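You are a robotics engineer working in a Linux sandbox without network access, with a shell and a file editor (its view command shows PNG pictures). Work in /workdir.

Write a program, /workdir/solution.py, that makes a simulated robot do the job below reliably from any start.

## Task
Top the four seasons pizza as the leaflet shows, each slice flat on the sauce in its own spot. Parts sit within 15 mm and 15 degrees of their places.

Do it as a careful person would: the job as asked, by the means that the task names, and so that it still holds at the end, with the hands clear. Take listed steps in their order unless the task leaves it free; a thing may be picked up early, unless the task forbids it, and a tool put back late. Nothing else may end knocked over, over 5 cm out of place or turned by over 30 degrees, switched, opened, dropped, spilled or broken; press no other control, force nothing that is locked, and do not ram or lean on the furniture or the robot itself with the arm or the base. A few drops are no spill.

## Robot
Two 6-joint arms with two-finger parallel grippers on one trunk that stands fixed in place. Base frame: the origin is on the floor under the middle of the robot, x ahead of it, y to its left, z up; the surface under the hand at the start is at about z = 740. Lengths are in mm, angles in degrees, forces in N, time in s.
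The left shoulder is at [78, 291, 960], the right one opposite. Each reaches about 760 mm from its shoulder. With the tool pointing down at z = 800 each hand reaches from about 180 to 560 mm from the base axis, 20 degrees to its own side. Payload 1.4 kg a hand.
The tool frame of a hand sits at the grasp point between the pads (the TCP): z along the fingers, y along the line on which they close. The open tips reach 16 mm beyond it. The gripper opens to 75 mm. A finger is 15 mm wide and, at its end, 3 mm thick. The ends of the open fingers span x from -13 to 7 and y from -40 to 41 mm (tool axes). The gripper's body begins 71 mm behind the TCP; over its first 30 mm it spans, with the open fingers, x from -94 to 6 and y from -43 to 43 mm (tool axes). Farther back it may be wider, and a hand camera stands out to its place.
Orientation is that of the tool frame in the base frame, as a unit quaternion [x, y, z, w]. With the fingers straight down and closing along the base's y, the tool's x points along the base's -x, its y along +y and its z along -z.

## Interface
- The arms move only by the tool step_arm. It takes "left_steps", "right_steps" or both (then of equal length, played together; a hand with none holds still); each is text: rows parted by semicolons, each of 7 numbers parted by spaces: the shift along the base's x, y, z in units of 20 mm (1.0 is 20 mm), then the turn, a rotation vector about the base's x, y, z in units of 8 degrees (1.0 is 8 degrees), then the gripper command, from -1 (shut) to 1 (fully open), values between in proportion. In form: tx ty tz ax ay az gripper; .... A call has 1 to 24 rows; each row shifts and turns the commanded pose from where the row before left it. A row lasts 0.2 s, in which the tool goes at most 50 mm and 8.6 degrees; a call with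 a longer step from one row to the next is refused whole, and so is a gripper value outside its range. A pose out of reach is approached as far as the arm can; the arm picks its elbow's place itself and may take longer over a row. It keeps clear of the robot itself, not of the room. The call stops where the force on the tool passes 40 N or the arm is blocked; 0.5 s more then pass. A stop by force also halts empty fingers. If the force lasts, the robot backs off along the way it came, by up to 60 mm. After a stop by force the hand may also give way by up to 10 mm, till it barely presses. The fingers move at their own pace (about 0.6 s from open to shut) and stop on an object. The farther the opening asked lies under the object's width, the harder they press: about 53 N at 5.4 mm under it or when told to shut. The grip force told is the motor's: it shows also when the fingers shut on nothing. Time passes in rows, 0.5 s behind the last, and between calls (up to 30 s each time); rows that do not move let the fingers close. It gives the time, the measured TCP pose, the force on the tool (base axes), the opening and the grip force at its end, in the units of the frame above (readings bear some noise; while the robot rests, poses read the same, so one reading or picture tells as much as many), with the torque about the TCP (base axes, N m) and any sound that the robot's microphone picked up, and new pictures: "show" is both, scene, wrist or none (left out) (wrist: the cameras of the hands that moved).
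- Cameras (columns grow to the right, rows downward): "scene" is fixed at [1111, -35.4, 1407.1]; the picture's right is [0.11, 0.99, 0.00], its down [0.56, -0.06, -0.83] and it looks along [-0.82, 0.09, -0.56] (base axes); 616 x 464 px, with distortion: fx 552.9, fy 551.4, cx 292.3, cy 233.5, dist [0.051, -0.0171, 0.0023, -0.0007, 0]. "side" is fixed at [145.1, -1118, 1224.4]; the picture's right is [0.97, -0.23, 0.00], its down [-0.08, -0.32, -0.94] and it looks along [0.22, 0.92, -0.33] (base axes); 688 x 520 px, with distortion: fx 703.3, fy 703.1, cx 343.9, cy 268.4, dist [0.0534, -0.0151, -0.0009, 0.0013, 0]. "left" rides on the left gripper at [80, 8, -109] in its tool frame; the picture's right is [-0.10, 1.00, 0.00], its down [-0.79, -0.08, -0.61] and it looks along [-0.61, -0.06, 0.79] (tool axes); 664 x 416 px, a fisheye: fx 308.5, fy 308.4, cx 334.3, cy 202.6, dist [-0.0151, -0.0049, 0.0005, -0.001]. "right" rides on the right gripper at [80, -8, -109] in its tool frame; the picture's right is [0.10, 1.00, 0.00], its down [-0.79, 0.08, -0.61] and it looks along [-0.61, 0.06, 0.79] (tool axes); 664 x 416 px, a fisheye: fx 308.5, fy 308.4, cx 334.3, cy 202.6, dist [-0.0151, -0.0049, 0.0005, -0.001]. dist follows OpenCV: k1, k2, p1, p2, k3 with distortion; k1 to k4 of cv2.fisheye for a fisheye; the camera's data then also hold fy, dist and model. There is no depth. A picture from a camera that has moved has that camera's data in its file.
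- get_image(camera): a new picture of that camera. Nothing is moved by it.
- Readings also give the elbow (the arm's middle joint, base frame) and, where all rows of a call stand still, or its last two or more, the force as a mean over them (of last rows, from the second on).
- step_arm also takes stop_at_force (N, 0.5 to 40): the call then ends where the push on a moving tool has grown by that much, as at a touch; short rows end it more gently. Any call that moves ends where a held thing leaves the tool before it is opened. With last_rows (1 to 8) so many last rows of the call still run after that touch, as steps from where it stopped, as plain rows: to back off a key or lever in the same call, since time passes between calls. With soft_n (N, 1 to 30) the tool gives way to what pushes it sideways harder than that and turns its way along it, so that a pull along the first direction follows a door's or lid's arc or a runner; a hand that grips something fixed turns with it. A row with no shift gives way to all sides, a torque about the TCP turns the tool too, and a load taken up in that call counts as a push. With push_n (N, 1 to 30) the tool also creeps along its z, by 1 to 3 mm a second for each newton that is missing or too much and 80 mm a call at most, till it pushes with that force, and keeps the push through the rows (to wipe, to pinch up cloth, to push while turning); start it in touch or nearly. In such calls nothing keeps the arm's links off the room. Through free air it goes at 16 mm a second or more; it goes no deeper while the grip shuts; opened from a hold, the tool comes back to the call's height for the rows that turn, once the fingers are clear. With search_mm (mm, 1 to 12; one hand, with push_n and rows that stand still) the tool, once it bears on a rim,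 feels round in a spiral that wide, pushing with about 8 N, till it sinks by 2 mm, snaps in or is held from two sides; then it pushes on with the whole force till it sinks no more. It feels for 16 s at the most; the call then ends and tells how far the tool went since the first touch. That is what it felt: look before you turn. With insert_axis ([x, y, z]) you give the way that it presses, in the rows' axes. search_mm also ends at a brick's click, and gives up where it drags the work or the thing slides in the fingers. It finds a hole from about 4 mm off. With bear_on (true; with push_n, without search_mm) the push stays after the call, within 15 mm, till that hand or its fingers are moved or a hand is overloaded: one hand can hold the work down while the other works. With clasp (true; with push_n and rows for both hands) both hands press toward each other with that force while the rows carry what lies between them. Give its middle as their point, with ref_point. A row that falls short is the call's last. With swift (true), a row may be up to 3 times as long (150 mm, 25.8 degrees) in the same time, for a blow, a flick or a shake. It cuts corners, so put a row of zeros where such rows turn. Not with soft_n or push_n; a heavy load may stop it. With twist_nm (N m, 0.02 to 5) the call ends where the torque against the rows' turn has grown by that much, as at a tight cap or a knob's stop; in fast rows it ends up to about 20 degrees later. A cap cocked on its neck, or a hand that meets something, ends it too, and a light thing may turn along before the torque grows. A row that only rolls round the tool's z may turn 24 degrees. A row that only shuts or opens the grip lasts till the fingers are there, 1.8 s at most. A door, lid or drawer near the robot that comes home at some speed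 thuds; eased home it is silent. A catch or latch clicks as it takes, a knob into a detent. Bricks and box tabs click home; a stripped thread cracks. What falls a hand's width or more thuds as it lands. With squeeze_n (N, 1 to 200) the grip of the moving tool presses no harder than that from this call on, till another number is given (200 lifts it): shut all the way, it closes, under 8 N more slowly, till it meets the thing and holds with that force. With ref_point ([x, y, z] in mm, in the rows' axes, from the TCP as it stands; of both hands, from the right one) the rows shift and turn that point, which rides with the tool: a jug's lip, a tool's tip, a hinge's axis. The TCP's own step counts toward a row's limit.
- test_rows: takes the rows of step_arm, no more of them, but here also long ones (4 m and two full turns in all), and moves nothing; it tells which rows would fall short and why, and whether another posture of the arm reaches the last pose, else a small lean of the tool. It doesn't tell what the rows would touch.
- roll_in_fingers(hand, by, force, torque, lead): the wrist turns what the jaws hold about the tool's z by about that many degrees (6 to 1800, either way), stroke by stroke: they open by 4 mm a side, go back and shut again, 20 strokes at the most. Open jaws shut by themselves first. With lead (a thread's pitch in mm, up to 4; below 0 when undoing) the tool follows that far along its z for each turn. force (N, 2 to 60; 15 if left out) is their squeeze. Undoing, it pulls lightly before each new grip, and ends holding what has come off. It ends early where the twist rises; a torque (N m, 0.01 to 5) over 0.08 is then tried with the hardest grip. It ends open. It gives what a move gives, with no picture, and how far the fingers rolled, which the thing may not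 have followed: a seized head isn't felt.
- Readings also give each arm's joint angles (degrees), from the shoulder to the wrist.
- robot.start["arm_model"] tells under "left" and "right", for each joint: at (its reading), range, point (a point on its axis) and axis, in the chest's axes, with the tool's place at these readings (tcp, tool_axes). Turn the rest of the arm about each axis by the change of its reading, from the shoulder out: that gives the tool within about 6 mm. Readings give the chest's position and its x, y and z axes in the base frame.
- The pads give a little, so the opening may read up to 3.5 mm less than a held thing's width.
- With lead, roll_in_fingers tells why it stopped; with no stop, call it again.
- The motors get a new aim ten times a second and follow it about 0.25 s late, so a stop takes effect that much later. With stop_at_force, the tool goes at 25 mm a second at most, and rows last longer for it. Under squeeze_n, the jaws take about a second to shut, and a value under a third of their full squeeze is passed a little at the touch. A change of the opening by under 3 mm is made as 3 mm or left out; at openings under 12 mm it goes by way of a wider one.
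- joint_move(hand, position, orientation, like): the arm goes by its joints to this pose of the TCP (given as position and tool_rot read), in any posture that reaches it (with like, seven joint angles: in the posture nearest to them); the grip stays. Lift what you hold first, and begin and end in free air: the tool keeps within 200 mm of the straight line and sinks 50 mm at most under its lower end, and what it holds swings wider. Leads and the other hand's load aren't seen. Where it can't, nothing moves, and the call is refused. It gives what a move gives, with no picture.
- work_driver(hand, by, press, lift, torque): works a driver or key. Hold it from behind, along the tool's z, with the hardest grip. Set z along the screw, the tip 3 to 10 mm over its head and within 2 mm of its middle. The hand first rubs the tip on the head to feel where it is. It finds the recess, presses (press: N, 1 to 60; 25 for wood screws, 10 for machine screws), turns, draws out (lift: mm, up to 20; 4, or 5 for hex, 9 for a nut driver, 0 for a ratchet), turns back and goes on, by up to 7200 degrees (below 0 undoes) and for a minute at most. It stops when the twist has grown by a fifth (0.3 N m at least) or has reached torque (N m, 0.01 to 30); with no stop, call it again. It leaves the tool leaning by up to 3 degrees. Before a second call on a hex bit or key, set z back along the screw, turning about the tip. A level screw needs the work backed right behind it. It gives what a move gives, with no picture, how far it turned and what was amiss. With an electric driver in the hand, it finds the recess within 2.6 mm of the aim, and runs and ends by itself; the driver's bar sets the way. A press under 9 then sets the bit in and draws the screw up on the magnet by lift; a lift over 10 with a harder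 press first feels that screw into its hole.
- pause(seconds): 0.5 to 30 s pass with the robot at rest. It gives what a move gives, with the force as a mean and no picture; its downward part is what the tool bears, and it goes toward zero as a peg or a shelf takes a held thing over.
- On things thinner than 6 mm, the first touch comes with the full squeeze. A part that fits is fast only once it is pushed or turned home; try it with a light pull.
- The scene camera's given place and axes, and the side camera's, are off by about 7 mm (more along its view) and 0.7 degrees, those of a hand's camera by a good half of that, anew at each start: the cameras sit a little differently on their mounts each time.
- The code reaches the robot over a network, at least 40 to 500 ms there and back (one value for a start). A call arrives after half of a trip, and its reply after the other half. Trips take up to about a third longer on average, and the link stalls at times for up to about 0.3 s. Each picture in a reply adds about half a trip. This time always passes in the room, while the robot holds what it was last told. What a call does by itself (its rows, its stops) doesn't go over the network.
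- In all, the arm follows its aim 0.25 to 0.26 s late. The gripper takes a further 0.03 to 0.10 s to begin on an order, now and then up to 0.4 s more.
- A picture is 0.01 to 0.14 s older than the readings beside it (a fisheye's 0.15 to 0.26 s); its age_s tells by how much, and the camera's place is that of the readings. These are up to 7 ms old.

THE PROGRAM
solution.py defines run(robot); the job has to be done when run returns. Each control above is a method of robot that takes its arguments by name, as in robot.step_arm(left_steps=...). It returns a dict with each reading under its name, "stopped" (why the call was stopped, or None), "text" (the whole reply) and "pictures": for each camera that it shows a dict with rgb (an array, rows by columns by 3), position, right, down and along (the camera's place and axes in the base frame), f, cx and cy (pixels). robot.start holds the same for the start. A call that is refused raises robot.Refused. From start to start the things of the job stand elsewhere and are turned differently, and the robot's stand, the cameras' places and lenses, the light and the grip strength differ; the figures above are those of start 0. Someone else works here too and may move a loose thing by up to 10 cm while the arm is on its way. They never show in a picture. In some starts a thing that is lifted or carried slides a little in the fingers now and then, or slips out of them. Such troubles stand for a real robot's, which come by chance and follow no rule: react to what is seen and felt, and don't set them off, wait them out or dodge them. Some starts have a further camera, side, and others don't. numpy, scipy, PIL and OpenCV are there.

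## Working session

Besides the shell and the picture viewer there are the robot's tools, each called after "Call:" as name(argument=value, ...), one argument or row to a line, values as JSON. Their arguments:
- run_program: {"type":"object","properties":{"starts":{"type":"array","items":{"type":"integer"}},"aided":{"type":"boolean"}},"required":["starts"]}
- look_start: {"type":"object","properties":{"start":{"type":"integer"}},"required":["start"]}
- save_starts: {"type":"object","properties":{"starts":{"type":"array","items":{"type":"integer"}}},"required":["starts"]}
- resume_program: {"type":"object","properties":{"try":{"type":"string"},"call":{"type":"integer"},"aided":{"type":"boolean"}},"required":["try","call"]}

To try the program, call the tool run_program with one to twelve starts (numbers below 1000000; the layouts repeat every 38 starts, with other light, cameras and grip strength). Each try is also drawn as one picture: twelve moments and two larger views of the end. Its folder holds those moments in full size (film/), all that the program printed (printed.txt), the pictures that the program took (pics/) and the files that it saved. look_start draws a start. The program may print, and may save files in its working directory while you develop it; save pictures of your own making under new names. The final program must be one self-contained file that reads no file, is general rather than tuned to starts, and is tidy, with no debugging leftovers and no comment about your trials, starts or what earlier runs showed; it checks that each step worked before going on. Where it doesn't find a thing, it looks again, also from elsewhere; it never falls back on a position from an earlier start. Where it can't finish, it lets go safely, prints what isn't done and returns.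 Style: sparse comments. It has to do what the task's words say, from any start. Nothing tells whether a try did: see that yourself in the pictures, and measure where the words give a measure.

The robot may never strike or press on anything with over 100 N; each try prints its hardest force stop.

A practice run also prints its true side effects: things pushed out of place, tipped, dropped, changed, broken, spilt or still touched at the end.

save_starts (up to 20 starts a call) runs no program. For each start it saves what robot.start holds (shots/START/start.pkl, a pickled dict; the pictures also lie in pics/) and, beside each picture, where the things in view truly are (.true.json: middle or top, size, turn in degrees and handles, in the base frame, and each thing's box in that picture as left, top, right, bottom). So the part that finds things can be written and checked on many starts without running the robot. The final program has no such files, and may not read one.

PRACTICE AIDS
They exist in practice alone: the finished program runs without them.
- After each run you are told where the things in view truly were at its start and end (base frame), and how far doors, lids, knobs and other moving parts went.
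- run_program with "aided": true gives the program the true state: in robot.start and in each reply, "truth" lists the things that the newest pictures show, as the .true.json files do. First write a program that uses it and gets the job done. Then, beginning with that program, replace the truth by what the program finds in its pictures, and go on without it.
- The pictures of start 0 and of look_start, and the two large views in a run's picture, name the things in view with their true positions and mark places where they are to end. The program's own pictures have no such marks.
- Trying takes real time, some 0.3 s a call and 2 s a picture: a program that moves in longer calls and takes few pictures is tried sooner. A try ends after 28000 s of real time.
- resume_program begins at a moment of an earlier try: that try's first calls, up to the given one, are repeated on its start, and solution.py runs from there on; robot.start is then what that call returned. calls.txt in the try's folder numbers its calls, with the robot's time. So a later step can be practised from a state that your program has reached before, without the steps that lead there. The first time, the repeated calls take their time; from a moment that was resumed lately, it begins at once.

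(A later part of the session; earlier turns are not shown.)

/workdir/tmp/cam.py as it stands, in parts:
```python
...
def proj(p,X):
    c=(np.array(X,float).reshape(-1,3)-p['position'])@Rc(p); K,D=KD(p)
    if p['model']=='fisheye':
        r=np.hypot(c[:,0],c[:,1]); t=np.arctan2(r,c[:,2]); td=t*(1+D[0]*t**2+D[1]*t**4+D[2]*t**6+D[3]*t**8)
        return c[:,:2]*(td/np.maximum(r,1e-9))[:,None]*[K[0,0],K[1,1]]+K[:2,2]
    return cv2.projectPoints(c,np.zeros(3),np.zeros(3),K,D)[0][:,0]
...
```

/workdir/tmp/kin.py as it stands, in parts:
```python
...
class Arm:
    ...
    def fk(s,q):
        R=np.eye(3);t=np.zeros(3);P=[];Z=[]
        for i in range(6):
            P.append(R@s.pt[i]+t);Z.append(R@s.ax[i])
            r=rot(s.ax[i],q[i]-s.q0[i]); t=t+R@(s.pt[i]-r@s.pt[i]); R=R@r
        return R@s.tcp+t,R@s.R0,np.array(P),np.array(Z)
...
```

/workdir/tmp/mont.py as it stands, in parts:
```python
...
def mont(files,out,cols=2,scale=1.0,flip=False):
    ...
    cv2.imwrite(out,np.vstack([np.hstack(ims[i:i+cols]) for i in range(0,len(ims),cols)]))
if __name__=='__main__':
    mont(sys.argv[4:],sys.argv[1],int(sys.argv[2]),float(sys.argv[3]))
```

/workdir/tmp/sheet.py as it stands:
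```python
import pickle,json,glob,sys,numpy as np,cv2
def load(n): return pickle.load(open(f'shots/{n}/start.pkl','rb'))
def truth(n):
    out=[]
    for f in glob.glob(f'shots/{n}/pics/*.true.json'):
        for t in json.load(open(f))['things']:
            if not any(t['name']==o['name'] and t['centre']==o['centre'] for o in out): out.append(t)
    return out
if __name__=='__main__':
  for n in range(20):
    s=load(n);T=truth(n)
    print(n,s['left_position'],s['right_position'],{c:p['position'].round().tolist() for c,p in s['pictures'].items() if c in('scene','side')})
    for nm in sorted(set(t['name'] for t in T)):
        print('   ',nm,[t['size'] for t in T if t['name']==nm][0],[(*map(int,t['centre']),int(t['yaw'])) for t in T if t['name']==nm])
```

```bash
cd /workdir; python3 - <<'E'
import sys,pickle; sys.path.insert(0,'tmp')
from cam import *; from mont import mont
L=pickle.load(open('runs/006_start5/log.pkl','rb'))
print(L[5].keys()); print(L[5]['truth'][0] if isinstance(L[5]['truth'],list) else L[5]['truth'].keys())
T={(t['name'],tuple(t['centre'])):t for r in L for t in r.get('truth',[])}
ims=[]
for r in [L[i] for i in (3,5,6,17,20,22,27,29,41)]:
    h=r['cmd'][0]; p=r['pictures'][h]; im=p['rgb'][:,:,::-1].copy()
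    for t in T.values():
        u=proj(p,np.array(t['centre'])+[0,0,5])[0]; cv2.drawMarker(im,tuple(map(int,u)),(0,255,255),0,6)
    P=np.array(r[h+'_position']); from scipy.spatial.transform import Rotation as Rot
    R=Rot.from_quat(r[h+'_tool_rot']).as_matrix(); w=r[h+'_width']/2
    for y in(-w,w):
        u=proj(p,P+R@[0,y,16])[0]; cv2.drawMarker(im,tuple(map(int,u)),(0,255,0),0,6)
    print(h,(R.T@(p['position']-P)).round(1),(R.T@p['along']).round(3),p['f'],p['cx'],p['cy'])
    ims.append(im)
mont(ims,'tmp/a.png',3,0.95)
E
```

```text
dict_keys(['stopped', 'text', 'time', 'left_position', 'left_tool_rot', 'left_contact_force', 'left_mean force', 'left_ft_torque', 'left_width', 'left_finger_force', 'left_joint angles', 'left_elbow', 'right_position', 'right_tool_rot', 'right_contact_force', 'right_mean force', 'right_ft_torque', 'right_width', 'right_finger_force', 'right_joint angles', 'right_elbow', "left joints allow a turn about the tool's z of", 'chest position', 'chest axes', 'truth', 'pictures', 'cmd'])
{'name': 'pizza base', 'centre': [433.0, -93.0, 761.0], 'size': [250.0, 250.0, 17.0], 'yaw': -93.0, 'tilt': 0, 'foot_top_z': [753.0, 770.0]}
left [  80.2    7.7 -109.4] [-0.609 -0.058  0.791] 308.5 334.3 202.6
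left [  80.3    8.3 -109.1] [-0.609 -0.059  0.791] 308.5 334.3 202.6
left [  80.     7.8 -109.3] [-0.608 -0.06   0.792] 308.5 334.3 202.6
left [  80.2    7.8 -109. ] [-0.608 -0.06   0.792] 308.5 334.3 202.6
left [  80.3    7.8 -109.3] [-0.608 -0.058  0.792] 308.5 334.3 202.6
left [  80.3    7.9 -109. ] [-0.608 -0.061  0.791] 308.5 334.3 202.6
right [  80.3   -7.8 -109.4] [-0.61   0.059  0.79 ] 308.5 334.3 202.6
right [  80.    -7.8 -109.4] [-0.608  0.06   0.792] 308.5 334.3 202.6
right [  79.9   -7.9 -109.3] [-0.609  0.061  0.791] 308.5 334.3 202.6
```

View /workdir/tmp/a.png

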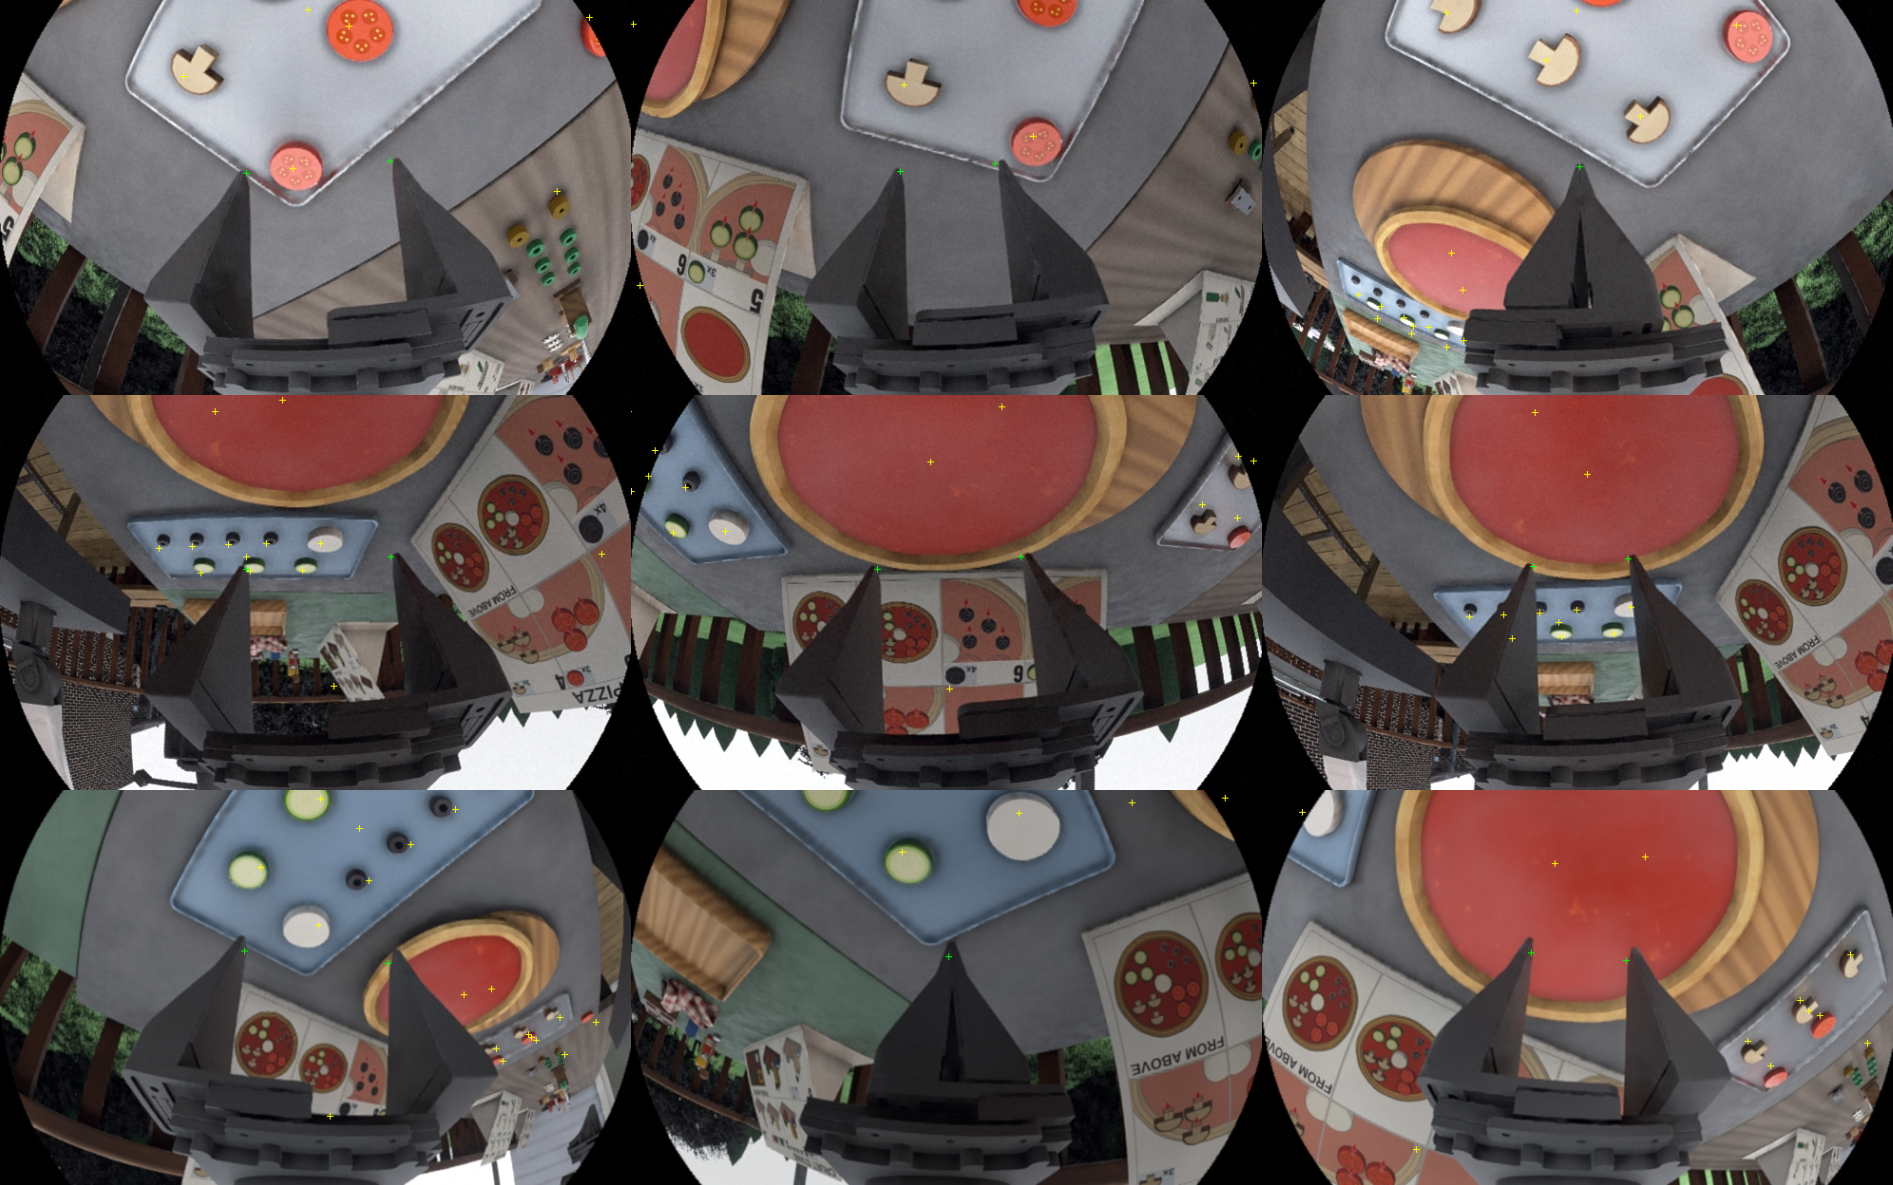

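```bash
cd /workdir
cat > tmp/col.py <<'E'
import sys; sys.path.insert(0,'tmp')
from sheet import *; from cam import *
import matplotlib; matplotlib.use('Agg')
E
python3 tmp/col.py 2>&1 | tail -1; python3 -c "import torch" 2>&1 | tail -1;  python3 -c "import sklearn" 2>&1 | tail -1
python3 - <<'E'
import sys; sys.path.insert(0,'tmp')
from sheet import *; from cam import *; from mont import mont
from scipy.spatial.transform import Rotation as Rot
rows={}
for n in range(40):
    s=load(n)
    for h in('left','right'):
        p=s['pictures'][h]; R=Rot.from_quat(s[h+'_tool_rot']).as_matrix()
        if n in(1,2,4,20,26): print(n,h,(R.T@(p['position']-s[h+'_position'])).round(1),(R.T@p['along']).round(3),p['f'],p['cx'],p['cy'],p['dist'],p['rgb'].shape)
        for t in json.load(open(f'shots/{n}/pics/000_{h}.true.json'))['things']:
            b=t['box']; k=t['name'][:4]
            if k in('toma','mush','cour','oliv','mozz') and min(b)>0:
                c=((b[0]+b[2])/2,(b[1]+b[3])/2); w=max(b[2]-b[0],b[3]-b[1])*0.8
                im=cv2.getRectSubPix(p['rgb'],(int(2*w),int(2*w)),c); rows.setdefault(k,[]).append(cv2.resize(im,(60,60),interpolation=cv2.INTER_CUBIC)[:,:,::-1])
ims=[]
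for k,v in rows.items(): ims+=[v[i] for i in np.linspace(0,len(v)-1,60).astype(int)]
mont(ims,'tmp/a.png',30)
E
```

```text
ModuleNotFoundError: No module named 'matplotlib'
ModuleNotFoundError: No module named 'torch'
ModuleNotFoundError: No module named 'sklearn'
1 left [  80.1    7.9 -109.2] [-0.609 -0.059  0.791] 308.5 334.3 202.6 [-0.0151 -0.0049  0.0005 -0.001 ] (416, 664, 3)Traceback (most recent call last):
  File "<stdin>", line 11, in <module>
KeyError: 'box'
```

View /workdir/tmp/a.png

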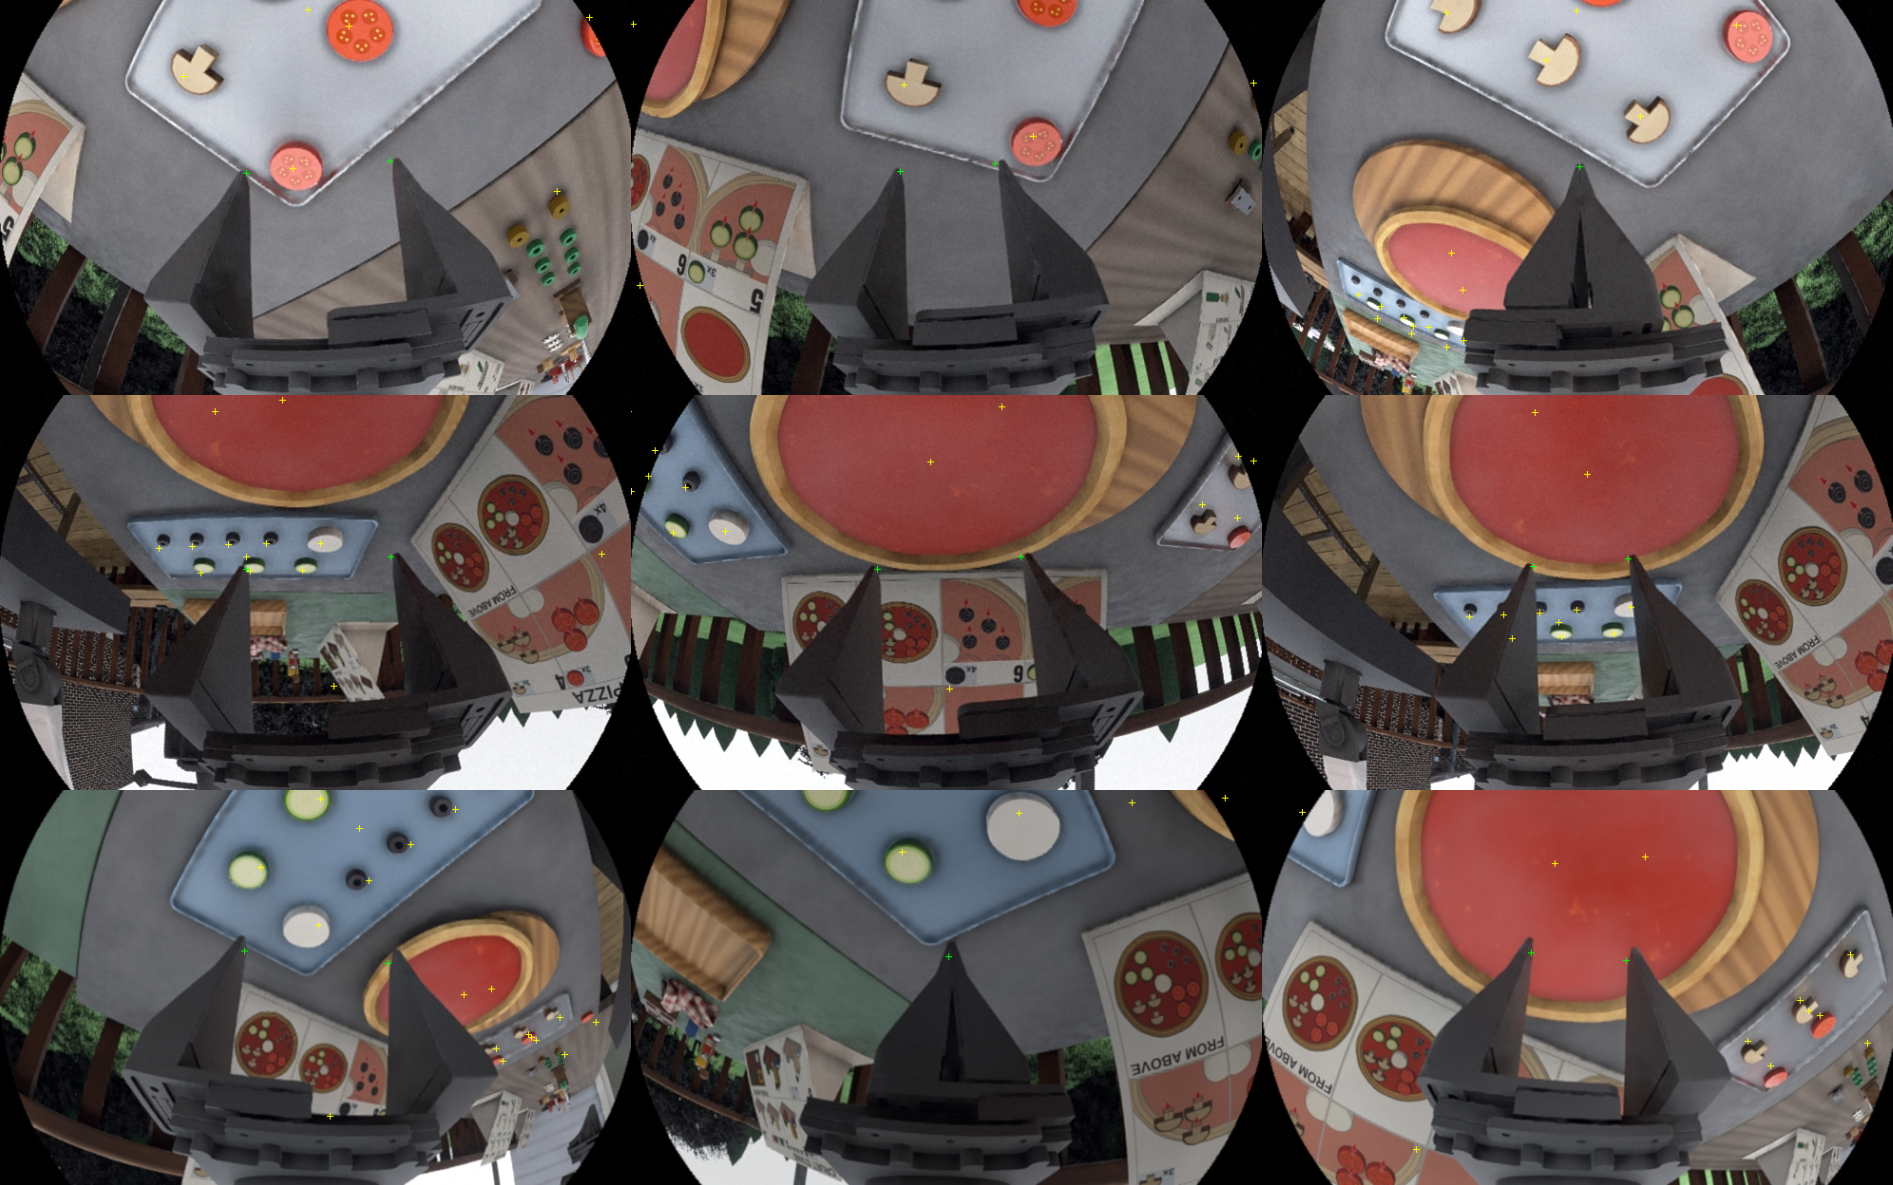

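```bash
cd /workdir; rm tmp/a.png; python3 - <<'E'
import sys; sys.path.insert(0,'tmp')
from sheet import *; from cam import *; from mont import mont
from scipy.spatial.transform import Rotation as Rot
rows={}; col={}
for n in range(40):
    s=load(n)
    for h in('left','right'):
        p=s['pictures'][h]; R=Rot.from_quat(s[h+'_tool_rot']).as_matrix()
        if n in(4,20): print(n,h,(R.T@(p['position']-s[h+'_position'])).round(1),(R.T@p['along']).round(3),p['f'],p['cx'],p['cy'],p['dist'],p['rgb'].shape)
        for t in json.load(open(f'shots/{n}/pics/000_{h}.true.json'))['things']:
            b=t.get('box'); k=t['name'][:4]
            if b and k in('toma','mush','cour','oliv','mozz') and min(b)>0:
                c=((b[0]+b[2])/2,(b[1]+b[3])/2); w=max(b[2]-b[0],b[3]-b[1])*0.8
                im=cv2.getRectSubPix(p['rgb'],(int(2*w),int(2*w)),c); rows.setdefault(k,[]).append(cv2.resize(im,(50,50),interpolation=cv2.INTER_CUBIC)[:,:,::-1])
ims=[]
for k,v in rows.items(): ims+=[v[i] for i in np.linspace(0,len(v)-1,60).astype(int)]
mont(ims,'tmp/a.png',30)
E
```

```text
4 left [  79.9    7.6 -109.4] [-0.607 -0.058  0.792] 308.5 334.3 202.6 [-0.0151 -0.0049  0.0005 -0.001 ] (416, 664, 3)
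4 right [  79.9   -8.2 -109.3] [-0.608  0.06   0.791] 308.5 334.3 202.6 [-0.0151 -0.0049  0.0005 -0.001 ] (416, 664, 3)
20 left [  79.9    7.8 -108.7] [-0.609 -0.059  0.791] 308.5 334.3 202.6 [-0.0151 -0.0049  0.0005 -0.001 ] (416, 664, 3)
20 right [  80.1   -8.3 -109.5] [-0.61   0.061  0.79 ] 308.5 334.3 202.6 [-0.0151 -0.0049  0.0005 -0.001 ] (416, 664, 3)
```

View /workdir/tmp/a.png

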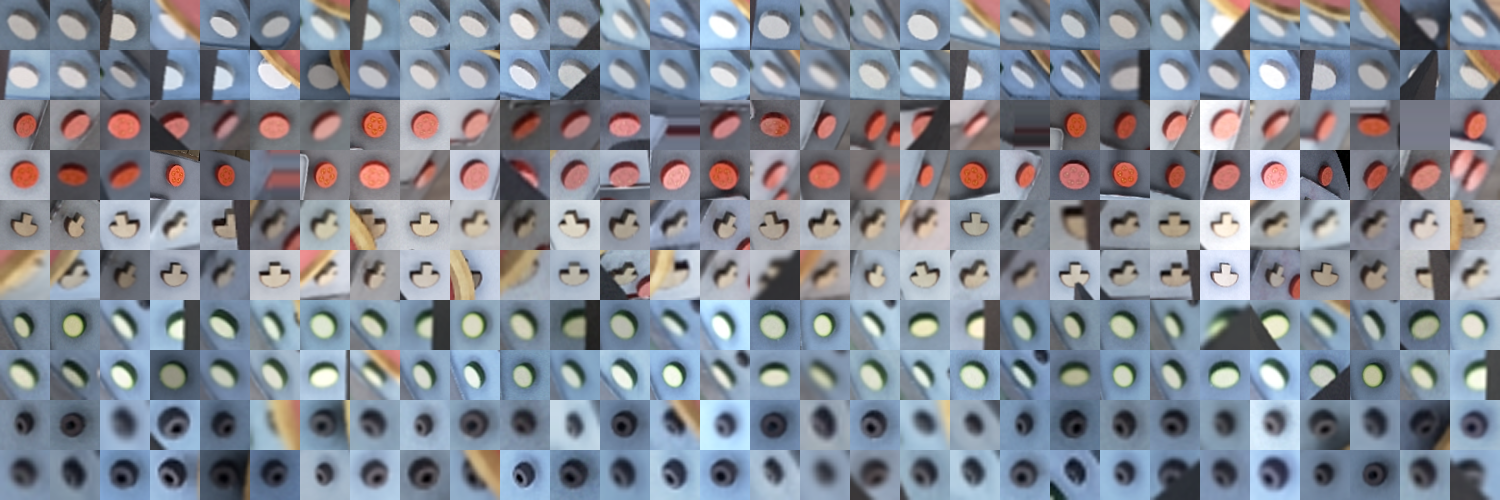

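```bash
cd /workdir; rm tmp/a.png; python3 - <<'E'
import sys,pickle; sys.path.insert(0,'tmp')
from cam import *; from mont import mont
L=pickle.load(open('runs/006_start5/log.pkl','rb'))
def crop(i,x,y,w=60):
    r=L[i]; im=r['pictures'][r['cmd'][0]]['rgb']; return cv2.resize(cv2.getRectSubPix(im,(2*w,2*w),(x/.95,y/.95)),(360,360),interpolation=cv2.INTER_CUBIC)[:,:,::-1]
ims=[crop(3,196,68,45),crop(3,360,35,45),crop(3,280,170),crop(6,290,60,45),crop(6,320,190,45),crop(29,277,72,45),crop(29,392,45,50),crop(27,378,72,45),crop(20,160,80),crop(41,270,190)]
mont(ims,'tmp/a.png',5)
E
```

```text
(no output)
```

View /workdir/tmp/a.png

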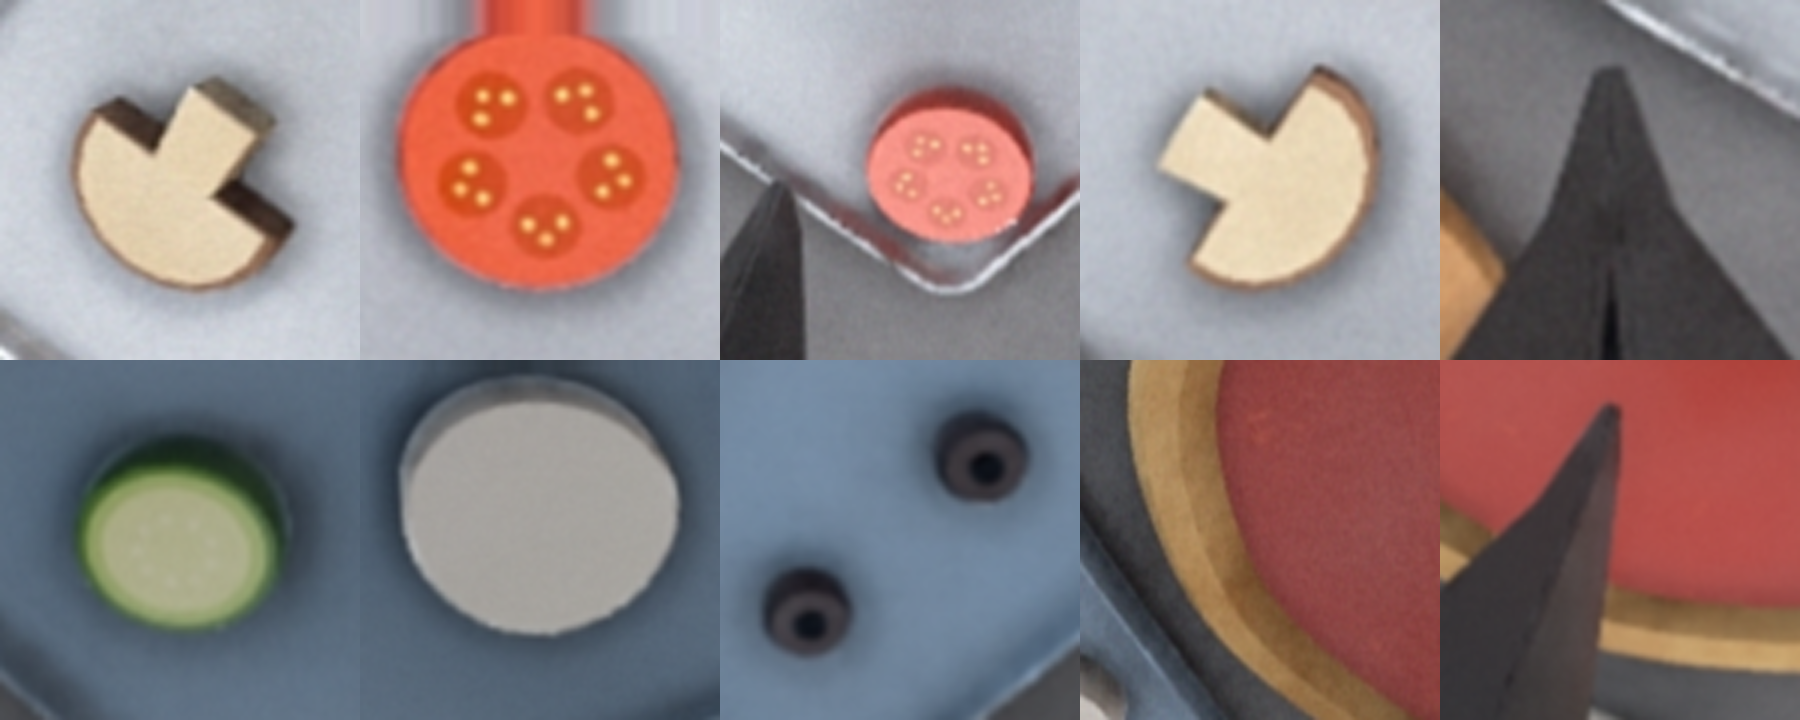

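```bash
cd /workdir; mkdir -p src; cat > src/a_geom.py <<'E'
"""Tops the four seasons pizza as the leaflet shows.  Lengths in mm, base frame."""
import cv2
import numpy as np
from scipy.optimize import least_squares
from scipy.spatial.transform import Rotation

UP = np.array([0.0, 0.0, 1.0])


def polar(radius, degrees):
    a = np.radians(degrees)
    return np.stack([radius * np.cos(a), radius * np.sin(a)], axis=-1)


def bearing(v):
    return np.degrees(np.arctan2(v[..., 1], v[..., 0]))


def wrap(degrees):
    return (degrees + 180.0) % 360.0 - 180.0


def turned(points, degrees):
    c, s = polar(1.0, degrees)
    return np.asarray(points) @ np.array([[c, s], [-s, c]])


def lifted(xy, z):
    xy = np.asarray(xy, float)
    return np.concatenate([xy, np.broadcast_to(z, xy.shape[:-1])[..., None]], axis=-1)


def norm(v):
    return np.linalg.norm(v, axis=-1)


def unit(v):
    return v / np.maximum(norm(v), 1e-9)[..., None]


def spin(vector):
    return cv2.Rodrigues(np.asarray(vector, float))[0]


def spin_of(matrix):
    return Rotation.from_matrix(matrix).as_rotvec()


def attitude(yaw, pitch):
    """Tool axes with a level closing line, heading `yaw`, fingers `pitch` ahead of straight down."""
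    return spin(UP * np.radians(yaw)) @ spin([0, -np.radians(pitch), 0]) @ np.diag([-1.0, 1.0, -1.0])
E
cat > tmp/v1.py <<'E'
import sys; sys.path.insert(0,'src')
from a_geom import *
import copy
class View:
    def __init__(self, picture):
        self.rgb = picture['rgb'].astype(np.float32)
        self.R = np.array([picture[k] for k in ('right', 'down', 'along')], float).T
        self.t = np.array(picture['position'], float)
        self.focal = np.array([picture['f'], picture.get('fy', picture['f'])])
        self.middle = np.array([picture['cx'], picture['cy']])
        self.dist = np.array(picture['dist'], float)
        self.fisheye = picture.get('model') == 'fisheye'
    def pixels(self, c):
        r = np.maximum(np.hypot(c[..., 0], c[..., 1]), 1e-9)
        t = np.arctan2(r, c[..., 2]); k=self.dist; s=t*t
        return c[..., :2] * (t * (1 + s*(k[0]+s*(k[1]+s*(k[2]+s*k[3])))) / r)[..., None] * self.focal + self.middle
    def project(self, X): return self.pixels((X - self.t) @ self.R)
    def sample(self, uv, im=None):
        m=np.asarray(uv,np.float32); sh=m.shape[:-1]; m=m.reshape(-1,sh[-1],2)
        return cv2.remap(self.rgb if im is None else im, m[...,0],m[...,1],cv2.INTER_LINEAR,borderMode=cv2.BORDER_CONSTANT).reshape(*sh,-1)
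    def inside(self,uv): return (uv[...,0]>3)&(uv[...,1]>3)&(uv[...,0]<660)&(uv[...,1]<412)&(norm(uv-self.middle)<315)
def outline(kind):
    if kind=='mush':
        a=np.linspace(-80,80,24); P=[polar(18.8,a)]; N=[polar(1,a)]
        for s in(1,-1):
            P+=[np.c_[np.zeros(5),s*np.linspace(9,17,5)],np.c_[np.linspace(-3,-11,5),s*np.full(5,6.5)]]; N+=[np.tile([-1,0],(5,1)),np.tile([0,s],(5,1))]
        P+=[np.c_[np.full(5,-13),np.linspace(-4.5,4.5,5)]]; N+=[np.tile([-1,0],(5,1))]
        return np.vstack(P)-[3.5,0],np.vstack(N).astype(float)
    a=np.arange(0,360,7.5); return polar({'toma':19.8,'cour':16.6,'mozz':23,'oliv':9.5}[kind],a),polar(1,a)
def edges(v,X,N,reach,top=None,dark=False):
    uv=v.project(X); T=np.cross(UP,N); t=unit(v.project(X+T)-uv); n=np.c_[t[:,1],-t[:,0]]; n*=np.sign(((v.project(X+N)-uv)*n).sum(1))[:,None]
    s=np.arange(-reach-2,reach+2.01,.5); c=np.mean([v.sample(uv[:,None]+s[:,None]*n[:,None]+k*t[:,None]) for k in(-.7,.7)],0)
    d=c[:,4:]-c[:,:-4]; g=d.sum(-1)/1.7 if dark else norm(d); s=s[2:-2]
    w=g.copy()
    if top is not None:
        dev=norm(c-top); dd=dev[:,4:]-dev[:,:-4]; g=dd; w=dd/(1+(np.r_['-1',dev[:,:1],dev[:,:-5]]/25)**2)
    k=np.clip(w.argmax(1),1,len(s)-2); i=np.arange(len(k))
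    for _ in range(3): k=np.clip(k+(g[i,k+1]>g[i,k])-1*(g[i,k-1]>np.maximum(g[i,k],g[i,k+1])),1,len(s)-2)
    a,b,e=g[i,k-1],g[i,k],g[i,k+1]; off=s[k]+.25*np.clip((a-e)/np.minimum(a-2*b+e,-1e-6),-2,2)
    return uv+off[:,None]*n,n,b*v.inside(uv)
def fit(v,kind,xy,z,yaw):
    P,N=outline(kind); p=np.array([*xy,yaw,1.]); h=13 if kind=='mozz' else 11
    def model(p):
        Q=turned(P*p[3],p[2])+p[:2]; n=turned(N,p[2]); Z=z
        if kind=='oliv': Z=z-h*(((v.t[:2]-Q)*n).sum(1)>0)
        return lifted(Q,Z),lifted(n,0)
    for reach in(7,4,3,2):
        X,n3=model(p); top=np.median(v.sample(v.project(X-3*n3)),0)
        e,n,w=edges(v,X,n3,reach,None if kind=='oliv' else top,kind=='oliv'); w=np.clip(w/20,0,1)
        f=least_squares(lambda q:np.r_[w*((v.project(model(q)[0])-e)*n).sum(1),(q[3]-1)*20,(q[2]-p[2])*.01],p,loss='cauchy',f_scale=reach/5,x_scale=[1,1,3,.05],max_nfev=8); p=f.x
    r=((v.project(model(p)[0])-e)*n).sum(1)
    return p,np.mean((abs(r)<.7)&(w>.5))
def colour(kind,im):
    l=np.log(im+8); r=l[...,0]-l[...,1]; b=l[...,2]-l[...,1]; L=l.mean(-1)
    return {'toma':np.clip(r,0,.5),'mush':np.clip(-b,-.1,.2)+.15*L-2*np.clip(r-.2,0,1),'cour':-b+.2*L,'mozz':L+np.clip(r,-1,0),'oliv':-L}[kind]
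def seek(v,kind,xy,z,w=22):
    r={'toma':20,'cour':17,'mozz':23,'oliv':9,'mush':16}[kind]; W=w+r+8
    g=np.arange(-W,W+1.); G=np.stack(np.meshgrid(g,g,indexing='ij'),-1); s=colour(kind,v.sample(v.project(lifted(G+xy,z))))
    d=norm(G[w:-w,w:-w]); k=(d<r-2)/(d<r-2).sum()-((d>r+1)&(d<r+7))/((d>r+1)&(d<r+7)).sum()
    m=cv2.matchTemplate(s.astype(np.float32),k.astype(np.float32),cv2.TM_CCORR); i=np.unravel_index(m.argmax(),m.shape)
    return xy+np.array(i)-w
if __name__=='__main__':
  import pickle
  for n in (0,5,14):
    L=pickle.load(open(f'runs/006_start{n}/log.pkl','rb')); T={(t['name'],tuple(t['centre'])):t for r in L for t in r.get('truth',[])}
    T=[t for t in T.values() if t['name'][:4] in('toma','mush','cour','oliv','mozz')]; obs=[]; st={}
    for i,r in enumerate(L):
        for h,pic in r.get('pictures',{}).items():
            if h not in('left','right'): continue
            v=View(pic)
            for j,t in enumerate(T):
                k=t['name'][:4]; z=t['foot_top_z'][1]; c=np.array(t['centre'][:2]); X=lifted(c,z)
                if not v.inside(v.project(X)) or norm(X-v.t)>420: continue
                p,q=fit(v,k,seek(v,k,c,z),z,t['yaw']+90)
                if q>.7 and abs(p[3]-1)<.15: obs.append((i,h,j,v.project(lifted(p[:2],z)),p[3],q)); st.setdefault(k,[]).append((p[3],q))
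    print(n,len(obs),{k:(len(x),np.mean(x,0).round(2).tolist()) for k,x in st.items()})
    pickle.dump((T,obs),open(f'tmp/obs{n}.pkl','wb'))
E
time python3 tmp/v1.py
```

```text
0 93 {'oliv': (15, [0.89, 0.85]), 'toma': (23, [0.96, 0.87]), 'mush': (27, [0.96, 0.9]), 'mozz': (9, [0.91, 0.81]), 'cour': (19, [0.9, 0.93])}
5 102 {'oliv': (15, [0.87, 0.82]), 'toma': (17, [0.99, 0.9]), 'mush': (30, [0.99, 0.9]), 'mozz': (15, [0.98, 0.87]), 'cour': (25, [0.96, 0.88])}
14 101 {'toma': (16, [0.97, 0.96]), 'mush': (35, [0.98, 0.95]), 'mozz': (14, [0.98, 0.85]), 'cour': (20, [0.92, 0.94]), 'oliv': (16, [0.87, 0.79])}
real	0m8.468s
user	0m8.301s
sys	0m0.231s
```

```bash
cd /workdir; cat > tmp/ba.py <<'E'
import sys,pickle; sys.path.insert(0,'tmp')
from v1 import *; from kin import Arm
np.set_printoptions(linewidth=200,suppress=True)
def gravity(A,q):
    t,R,P,Z=A.fk(q); m=[(1,(P[1]+P[2])/2,1.4),(2,(P[2]+P[3])/2,1.0),(3,P[4],.5),(4,P[5],.4),(5,t+R@[-44,0,-100],.7)]
    return np.array([sum(np.cross(c-P[j],[0,0,-9.81*w])@Z[j] for k,c,w in m if k>=j) for j in range(6)])/1000
for n in(0,5,14):
  L=pickle.load(open(f'runs/006_start{n}/log.pkl','rb')); T,obs=pickle.load(open(f'tmp/obs{n}.pkl','rb'))
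  for h in('left','right'):
    A=Arm(L[0],h); O=[o for o in obs if o[1]==h]; ids=sorted({o[0] for o in O}); V={i:View(L[i]['pictures'][h]) for i in ids}
    Q={i:np.radians(L[i][h+'_joint angles'])[A.k] for i in range(len(L))}; G={i:gravity(A,Q[i]) for i in ids}
    D={i:np.sign(Q[i]-Q[max(i-1,0)]) for i in ids}
    dk=np.array([A.fk(Q[i])[0]-L[i][h+'_position'] for i in ids]); 
    F={i:A.fk(Q[i]) for i in ids}
    def pose(i,p):
        t,R,P,Z=F[i]; dq=np.radians(p[6:12]+p[12:18]*G[i]+p[18:24]*np.tanh(G[i]/.1)+p[24:30]*D[i]); t2,R2=A.fk(Q[i]+dq)[:2]; M=R2@R.T
        v=V[i]; return M@(v.t-t)+t2+R2@p[:3]+p[30:33], M@v.R@spin(np.radians(p[3:6])),t2-t,spin_of(M)
    for name,sig in(('offs',[2]*6+[1e-4]*18+[1e-4]*3),('+grav',[2]*6+[1]*6+[1e-4]*12+[1e-4]*3),('+play',[2]*6+[1]*6+[1]*6+[1e-4]*6+[1e-4]*3),('+dir',[2]*6+[1]*6+[1e-4]*6+[1]*6+[1e-4]*3)):
        S=np.r_[[5]*3,[.5]*3,sig]
        def res(x):
            p=x*S; Ps={i:pose(i,p) for i in ids}; r=[]
            for i,_,j,uv,s,q in O:
                X=lifted(T[j]['centre'][:2],T[j]['foot_top_z'][1]); t,R=Ps[i][:2]; r.append(V[i].pixels((X-t)@R)-uv)
            return np.r_[np.ravel(r)/.7,x]
        f=least_squares(res,np.zeros(33),loss='soft_l1',f_scale=2); p=f.x*S; r=f.fun[:2*len(O)]*.7
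        print(n,h,name,len(O),'rms %.2f med %.2f'%(r.std(),np.median(abs(r))),p[:3].round(1),p[3:6].round(1),'off',p[6:12].round(1),'g',p[12:18].round(2),(p[18:24]+p[24:30]).round(2))
    print('   tcp err',np.mean([pose(i,p)[2] for i in ids],0).round(1),np.std([pose(i,p)[2] for i in ids],0).round(1),'rot',np.degrees(np.mean([pose(i,p)[3] for i in ids],0)).round(1),'fk-read',dk.mean(0).round(1),dk.std(0).round(1))
E
time python3 tmp/ba.py
```

```text
0 left offs 51 rms 2.39 med 1.18 [ 1.5 12.2  1.5] [-1.1 -1.9 -2.2] off [ 0.8 -0.9  1.  -2.   1.2  1.8] g [-0.  0. -0. -0.  0.  0.] [-0.  0. -0. -0.  0. -0.]
0 left +grav 51 rms 1.72 med 0.79 [-5.5  4.9 -4.5] [ 0.4 -0.8 -0.8] off [ 0.3 -5.3  4.6 -6.   0.4  1.6] g [ 0.    0.21  0.23 -0.91  1.28  0.  ] [-0. -0.  0. -0. -0. -0.]
0 left +play 51 rms 1.71 med 0.73 [-5.5  4.6 -3.9] [ 0.4 -0.7 -0.7] off [ 0.3 -4.7  4.  -6.   0.4  1.5] g [ 0.    0.22  0.2  -0.89  1.36  0.  ] [-0.   -0.82  0.76  0.08  0.    0.  ]
0 left +dir 51 rms 1.69 med 0.78 [-5.9  5.5 -4.1] [ 0.4 -0.8 -0.9] off [ 0.4 -5.5  4.3 -5.9  0.5  1.6] g [-0.    0.23  0.29 -0.98  1.11  0.  ] [-0.02 -0.06 -0.   -0.01 -0.03 -0.03]
   tcp err [-1.  -2.2 -3.1] [1.  0.6 2.8] rot [-0.1 -3.7  1.2] fk-read [ 0.2 -0.  -0. ] [0.3 0.2 0.3]
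0 right offs 42 rms 4.11 med 0.88 [-1.3  7.5  2.6] [-0.2  0.1 -0.3] off [ 1.5 -0.9 -0.1 -0.7  2.3 -3.3] g [-0.  0. -0. -0.  0. -0.] [-0.  0. -0. -0.  0.  0.]
0 right +grav 42 rms 3.85 med 0.57 [-5.5  8.4  9.1] [ 0.6 -0.  -0.4] off [ 1.2 -5.1  2.1 -1.3  1.8 -3.5] g [-0.    0.21 -0.11  0.81  4.17 -0.  ] [-0.  0.  0. -0. -0.  0.]
0 right +play 42 rms 3.77 med 0.65 [-5.7  8.8 11. ] [ 0.5 -0.  -0.5] off [ 1.1 -4.7  1.8 -1.3  1.7 -3.6] g [-0.    0.23 -0.15  0.88  2.14 -0.  ] [-0.   -0.82  0.42  0.33  0.45 -0.  ]
0 right +dir 42 rms 3.67 med 0.61 [-4.5  6.7 13.1] [ 0.2  0.  -0.3] off [ 1.4 -5.6  0.5 -0.5  1.8 -3.2] g [ 0.    0.24  0.15  0.39  4.62 -0.  ] [-0.03 -0.03  0.05 -0.11 -0.02  0.02]
   tcp err [-1.   1.7 15.4] [3.1 2.2 1.3] rot [-1.6 -2.7  4.2] fk-read [-0.1  0.  -0.1] [0.3 0.2 0.3]
5 left offs 54 rms 1.49 med 0.82 [ 2.1  2.9 -4.5] [-0.5 -0.5 -0.6] off [-0.8  1.6 -1.2  0.3 -2.2  1.3] g [ 0.  0.  0.  0. -0. -0.] [-0. -0.  0. -0. -0.  0.]
5 left +grav 54 rms 1.35 med 0.69 [ 2.   2.2 -0.4] [-0.4 -0.3 -0.4] off [-0.8 -1.  -1.6 -0.6 -2.2  1.3] g [ 0.    0.1   0.37  0.1   0.84 -0.  ] [-0. -0.  0. -0. -0. -0.]
5 left +play 54 rms 1.34 med 0.67 [ 2.1  2.2 -0.6] [-0.4 -0.3 -0.4] off [-0.8 -0.7 -1.3 -0.7 -2.3  1.3] g [-0.    0.1   0.38  0.03  1.22 -0.  ] [-0.   -0.18 -0.32  0.03 -0.1  -0.01]
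5 left +dir 54 rms 1.06 med 0.58 [2.7 2.1 2.2] [-0.5 -0.3 -0.4] off [-0.9 -1.6 -1.5 -0.4 -2.4  1.1] g [-0.    0.13  0.33  0.25  1.75 -0.  ] [-0.13  0.    0.04 -0.02 -0.04 -0.09]
   tcp err [-0.4 -0.6 -0.2] [1.2 1.6 2.2] rot [-2.2  0.8  1.5] fk-read [ 0.1 -0.1  0.1] [0.2 0.2 0.3]
5 right offs 48 rms 3.49 med 1.78 [-5.   8.4 -7.2] [ 0.1 -1.7 -1.7] off [ 0.1  2.5 -1.9  2.9 -0.4  0.1] g [-0. -0.  0.  0.  0. -0.] [-0.  0. -0.  0.  0. -0.]
5 right +grav 48 rms 2.76 med 1.19 [  1.3   8.8 -11. ] [-1.6 -1.9 -2. ] off [-0.3  9.5 -7.1  5.2 -1.  -0.1] g [-0.   -0.39  0.37 -0.98 -2.1  -0.  ] [-0.  0. -0.  0.  0. -0.]
5 right +play 48 rms 2.70 med 1.19 [  2.9   8.8 -13.9] [-1.7 -1.9 -2. ] off [-0.3  9.5 -6.9  5.6 -1.  -0.2] g [ 0.   -0.45  0.48 -1.53 -0.14  0.  ] [-0.    1.04 -0.96 -0.47 -0.71 -0.  ]
5 right +dir 48 rms 1.98 med 0.89 [ -1.9   9.5 -10.3] [-0.7 -2.  -2.4] off [-0.5  8.2 -6.4  4.4 -1.4 -0.4] g [-0.   -0.36  0.45 -1.   -1.66 -0.  ] [-0.35  0.03 -0.01 -0.02 -0.04 -0.12]
   tcp err [ -1.7   0.  -13.1] [1.8 3.1 2.9] rot [ 1.3  4.7 -0. ] fk-read [-0.1 -0.2  0.2] [0.2 0.2 0.2]
14 left offs 63 rms 1.98 med 1.34 [ 1.7 -7.5 -2.7] [0.5 1.6 1.6] off [-0.6  0.6 -0.4  0.8 -1.   0.1] g [ 0.  0.  0.  0. -0.  0.] [-0. -0.  0.  0. -0. -0.]
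14 left +grav 63 rms 1.89 med 1.28 [ 3.1 -7.4  3.9] [0.4 1.6 1.7] off [-0.7 -0.7 -0.9  1.1 -1.   0.2] g [-0.    0.04  0.05  0.81  1.08 -0.  ] [-0. -0.  0.  0. -0. -0.]
14 left +play 63 rms 1.88 med 1.31 [ 3.4 -7.3  5.2] [0.3 1.6 1.7] off [-0.6 -0.6 -0.7  0.1 -0.9  0.2] g [-0.    0.04 -0.01  0.92  0.75 -0.  ] [-0.   -0.14 -0.16  1.31  0.12 -0.  ]
14 left +dir 63 rms 1.59 med 1.01 [ 3.8 -7.5  6.6] [-0.   1.7  1.4] off [-0.6 -0.5 -2.1  1.7 -1.   0. ] g [ 0.    0.03  0.18  1.03 -0.23  0.  ] [-0.19 -0.01  0.02  0.01 -0.24 -0.08]
   tcp err [-2.9  1.7  5.7] [1.1 2.1 1. ] rot [-0.8  0.9  0.5] fk-read [ 0.1 -0.3 -0.1] [0.2 0.3 0.3]
14 right offs 38 rms 1.15 med 0.62 [ 6.8 -1.5 -1.7] [-0.9 -0.1 -0.3] off [ 1.2  0.3 -0.7 -0.3  1.8 -3.9] g [ 0.  0. -0. -0.  0. -0.] [-0.  0. -0. -0.  0.  0.]
14 right +grav 38 rms 0.93 med 0.56 [ 3.   0.6 -4.9] [-0.  -0.4 -0.7] off [ 0.8 -1.6  0.5 -1.6  1.1 -4.2] g [ 0.    0.1   0.12 -0.55  0.45 -0.  ] [-0.  0. -0. -0.  0.  0.]
14 right +play 38 rms 0.92 med 0.53 [ 2.7  0.6 -2.8] [-0.  -0.4 -0.7] off [ 0.8 -1.8  0.6 -1.5  1.  -4.2] g [ 0.    0.13  0.1  -0.31 -0.47 -0.  ] [-0.   -0.42  0.15 -0.01  0.28 -0.  ]
14 right +dir 38 rms 0.69 med 0.51 [ 2.8  0.8 -1.5] [-0.2 -0.5 -0.7] off [ 0.8 -1.2 -0.3 -0.8  1.1 -4.1] g [ 0.    0.06  0.16 -0.54  0.7  -0.  ] [-0.1   0.07  0.   -0.07 -0.03  0.06]
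   tcp err [2.  0.7 1.1] [1.8 1.5 1.1] rot [-1.6 -1.2  4.6] fk-read [-0.  -0.2 -0.1] [0.2 0.2 0.2]
real	0m28.821s
user	0m28.742s
sys	0m0.220s
```

```bash
cd /workdir
rm tmp/a.png; python3 - <<'E'
import sys,pickle; sys.path.insert(0,'tmp')
from cam import *; from mont import mont
L=pickle.load(open('runs/006_start5/log.pkl','rb'))
ims=[]
for lo,hi in((70,80),(-1,3)):
    s=[r['pictures']['left']['rgb'].astype(float) for r in L[1:] if 'left' in r.get('pictures',{}) and lo<r['left_width']<hi]
    a=np.mean(s,0); a=(255*np.clip(a/150,0,1)**.8).astype(np.uint8)[140:416,130:570]
    a=cv2.resize(a,None,fx=2,fy=2,interpolation=cv2.INTER_CUBIC)[:,:,::-1].copy()
    for x in range(150,570,50): cv2.putText(a,str(x),((x-130)*2-12,12),0,.4,(0,255,255),1); cv2.line(a,((x-130)*2,14),((x-130)*2,552),(0,180,180),1)
    for y in range(150,416,50): cv2.putText(a,str(y),(0,(y-140)*2-2),0,.4,(0,255,255),1); cv2.line(a,(0,(y-140)*2),(880,(y-140)*2),(0,180,180),1)
    ims.append(a)
mont(ims,'tmp/a.png',2)
E
```

```text
(no output)
```

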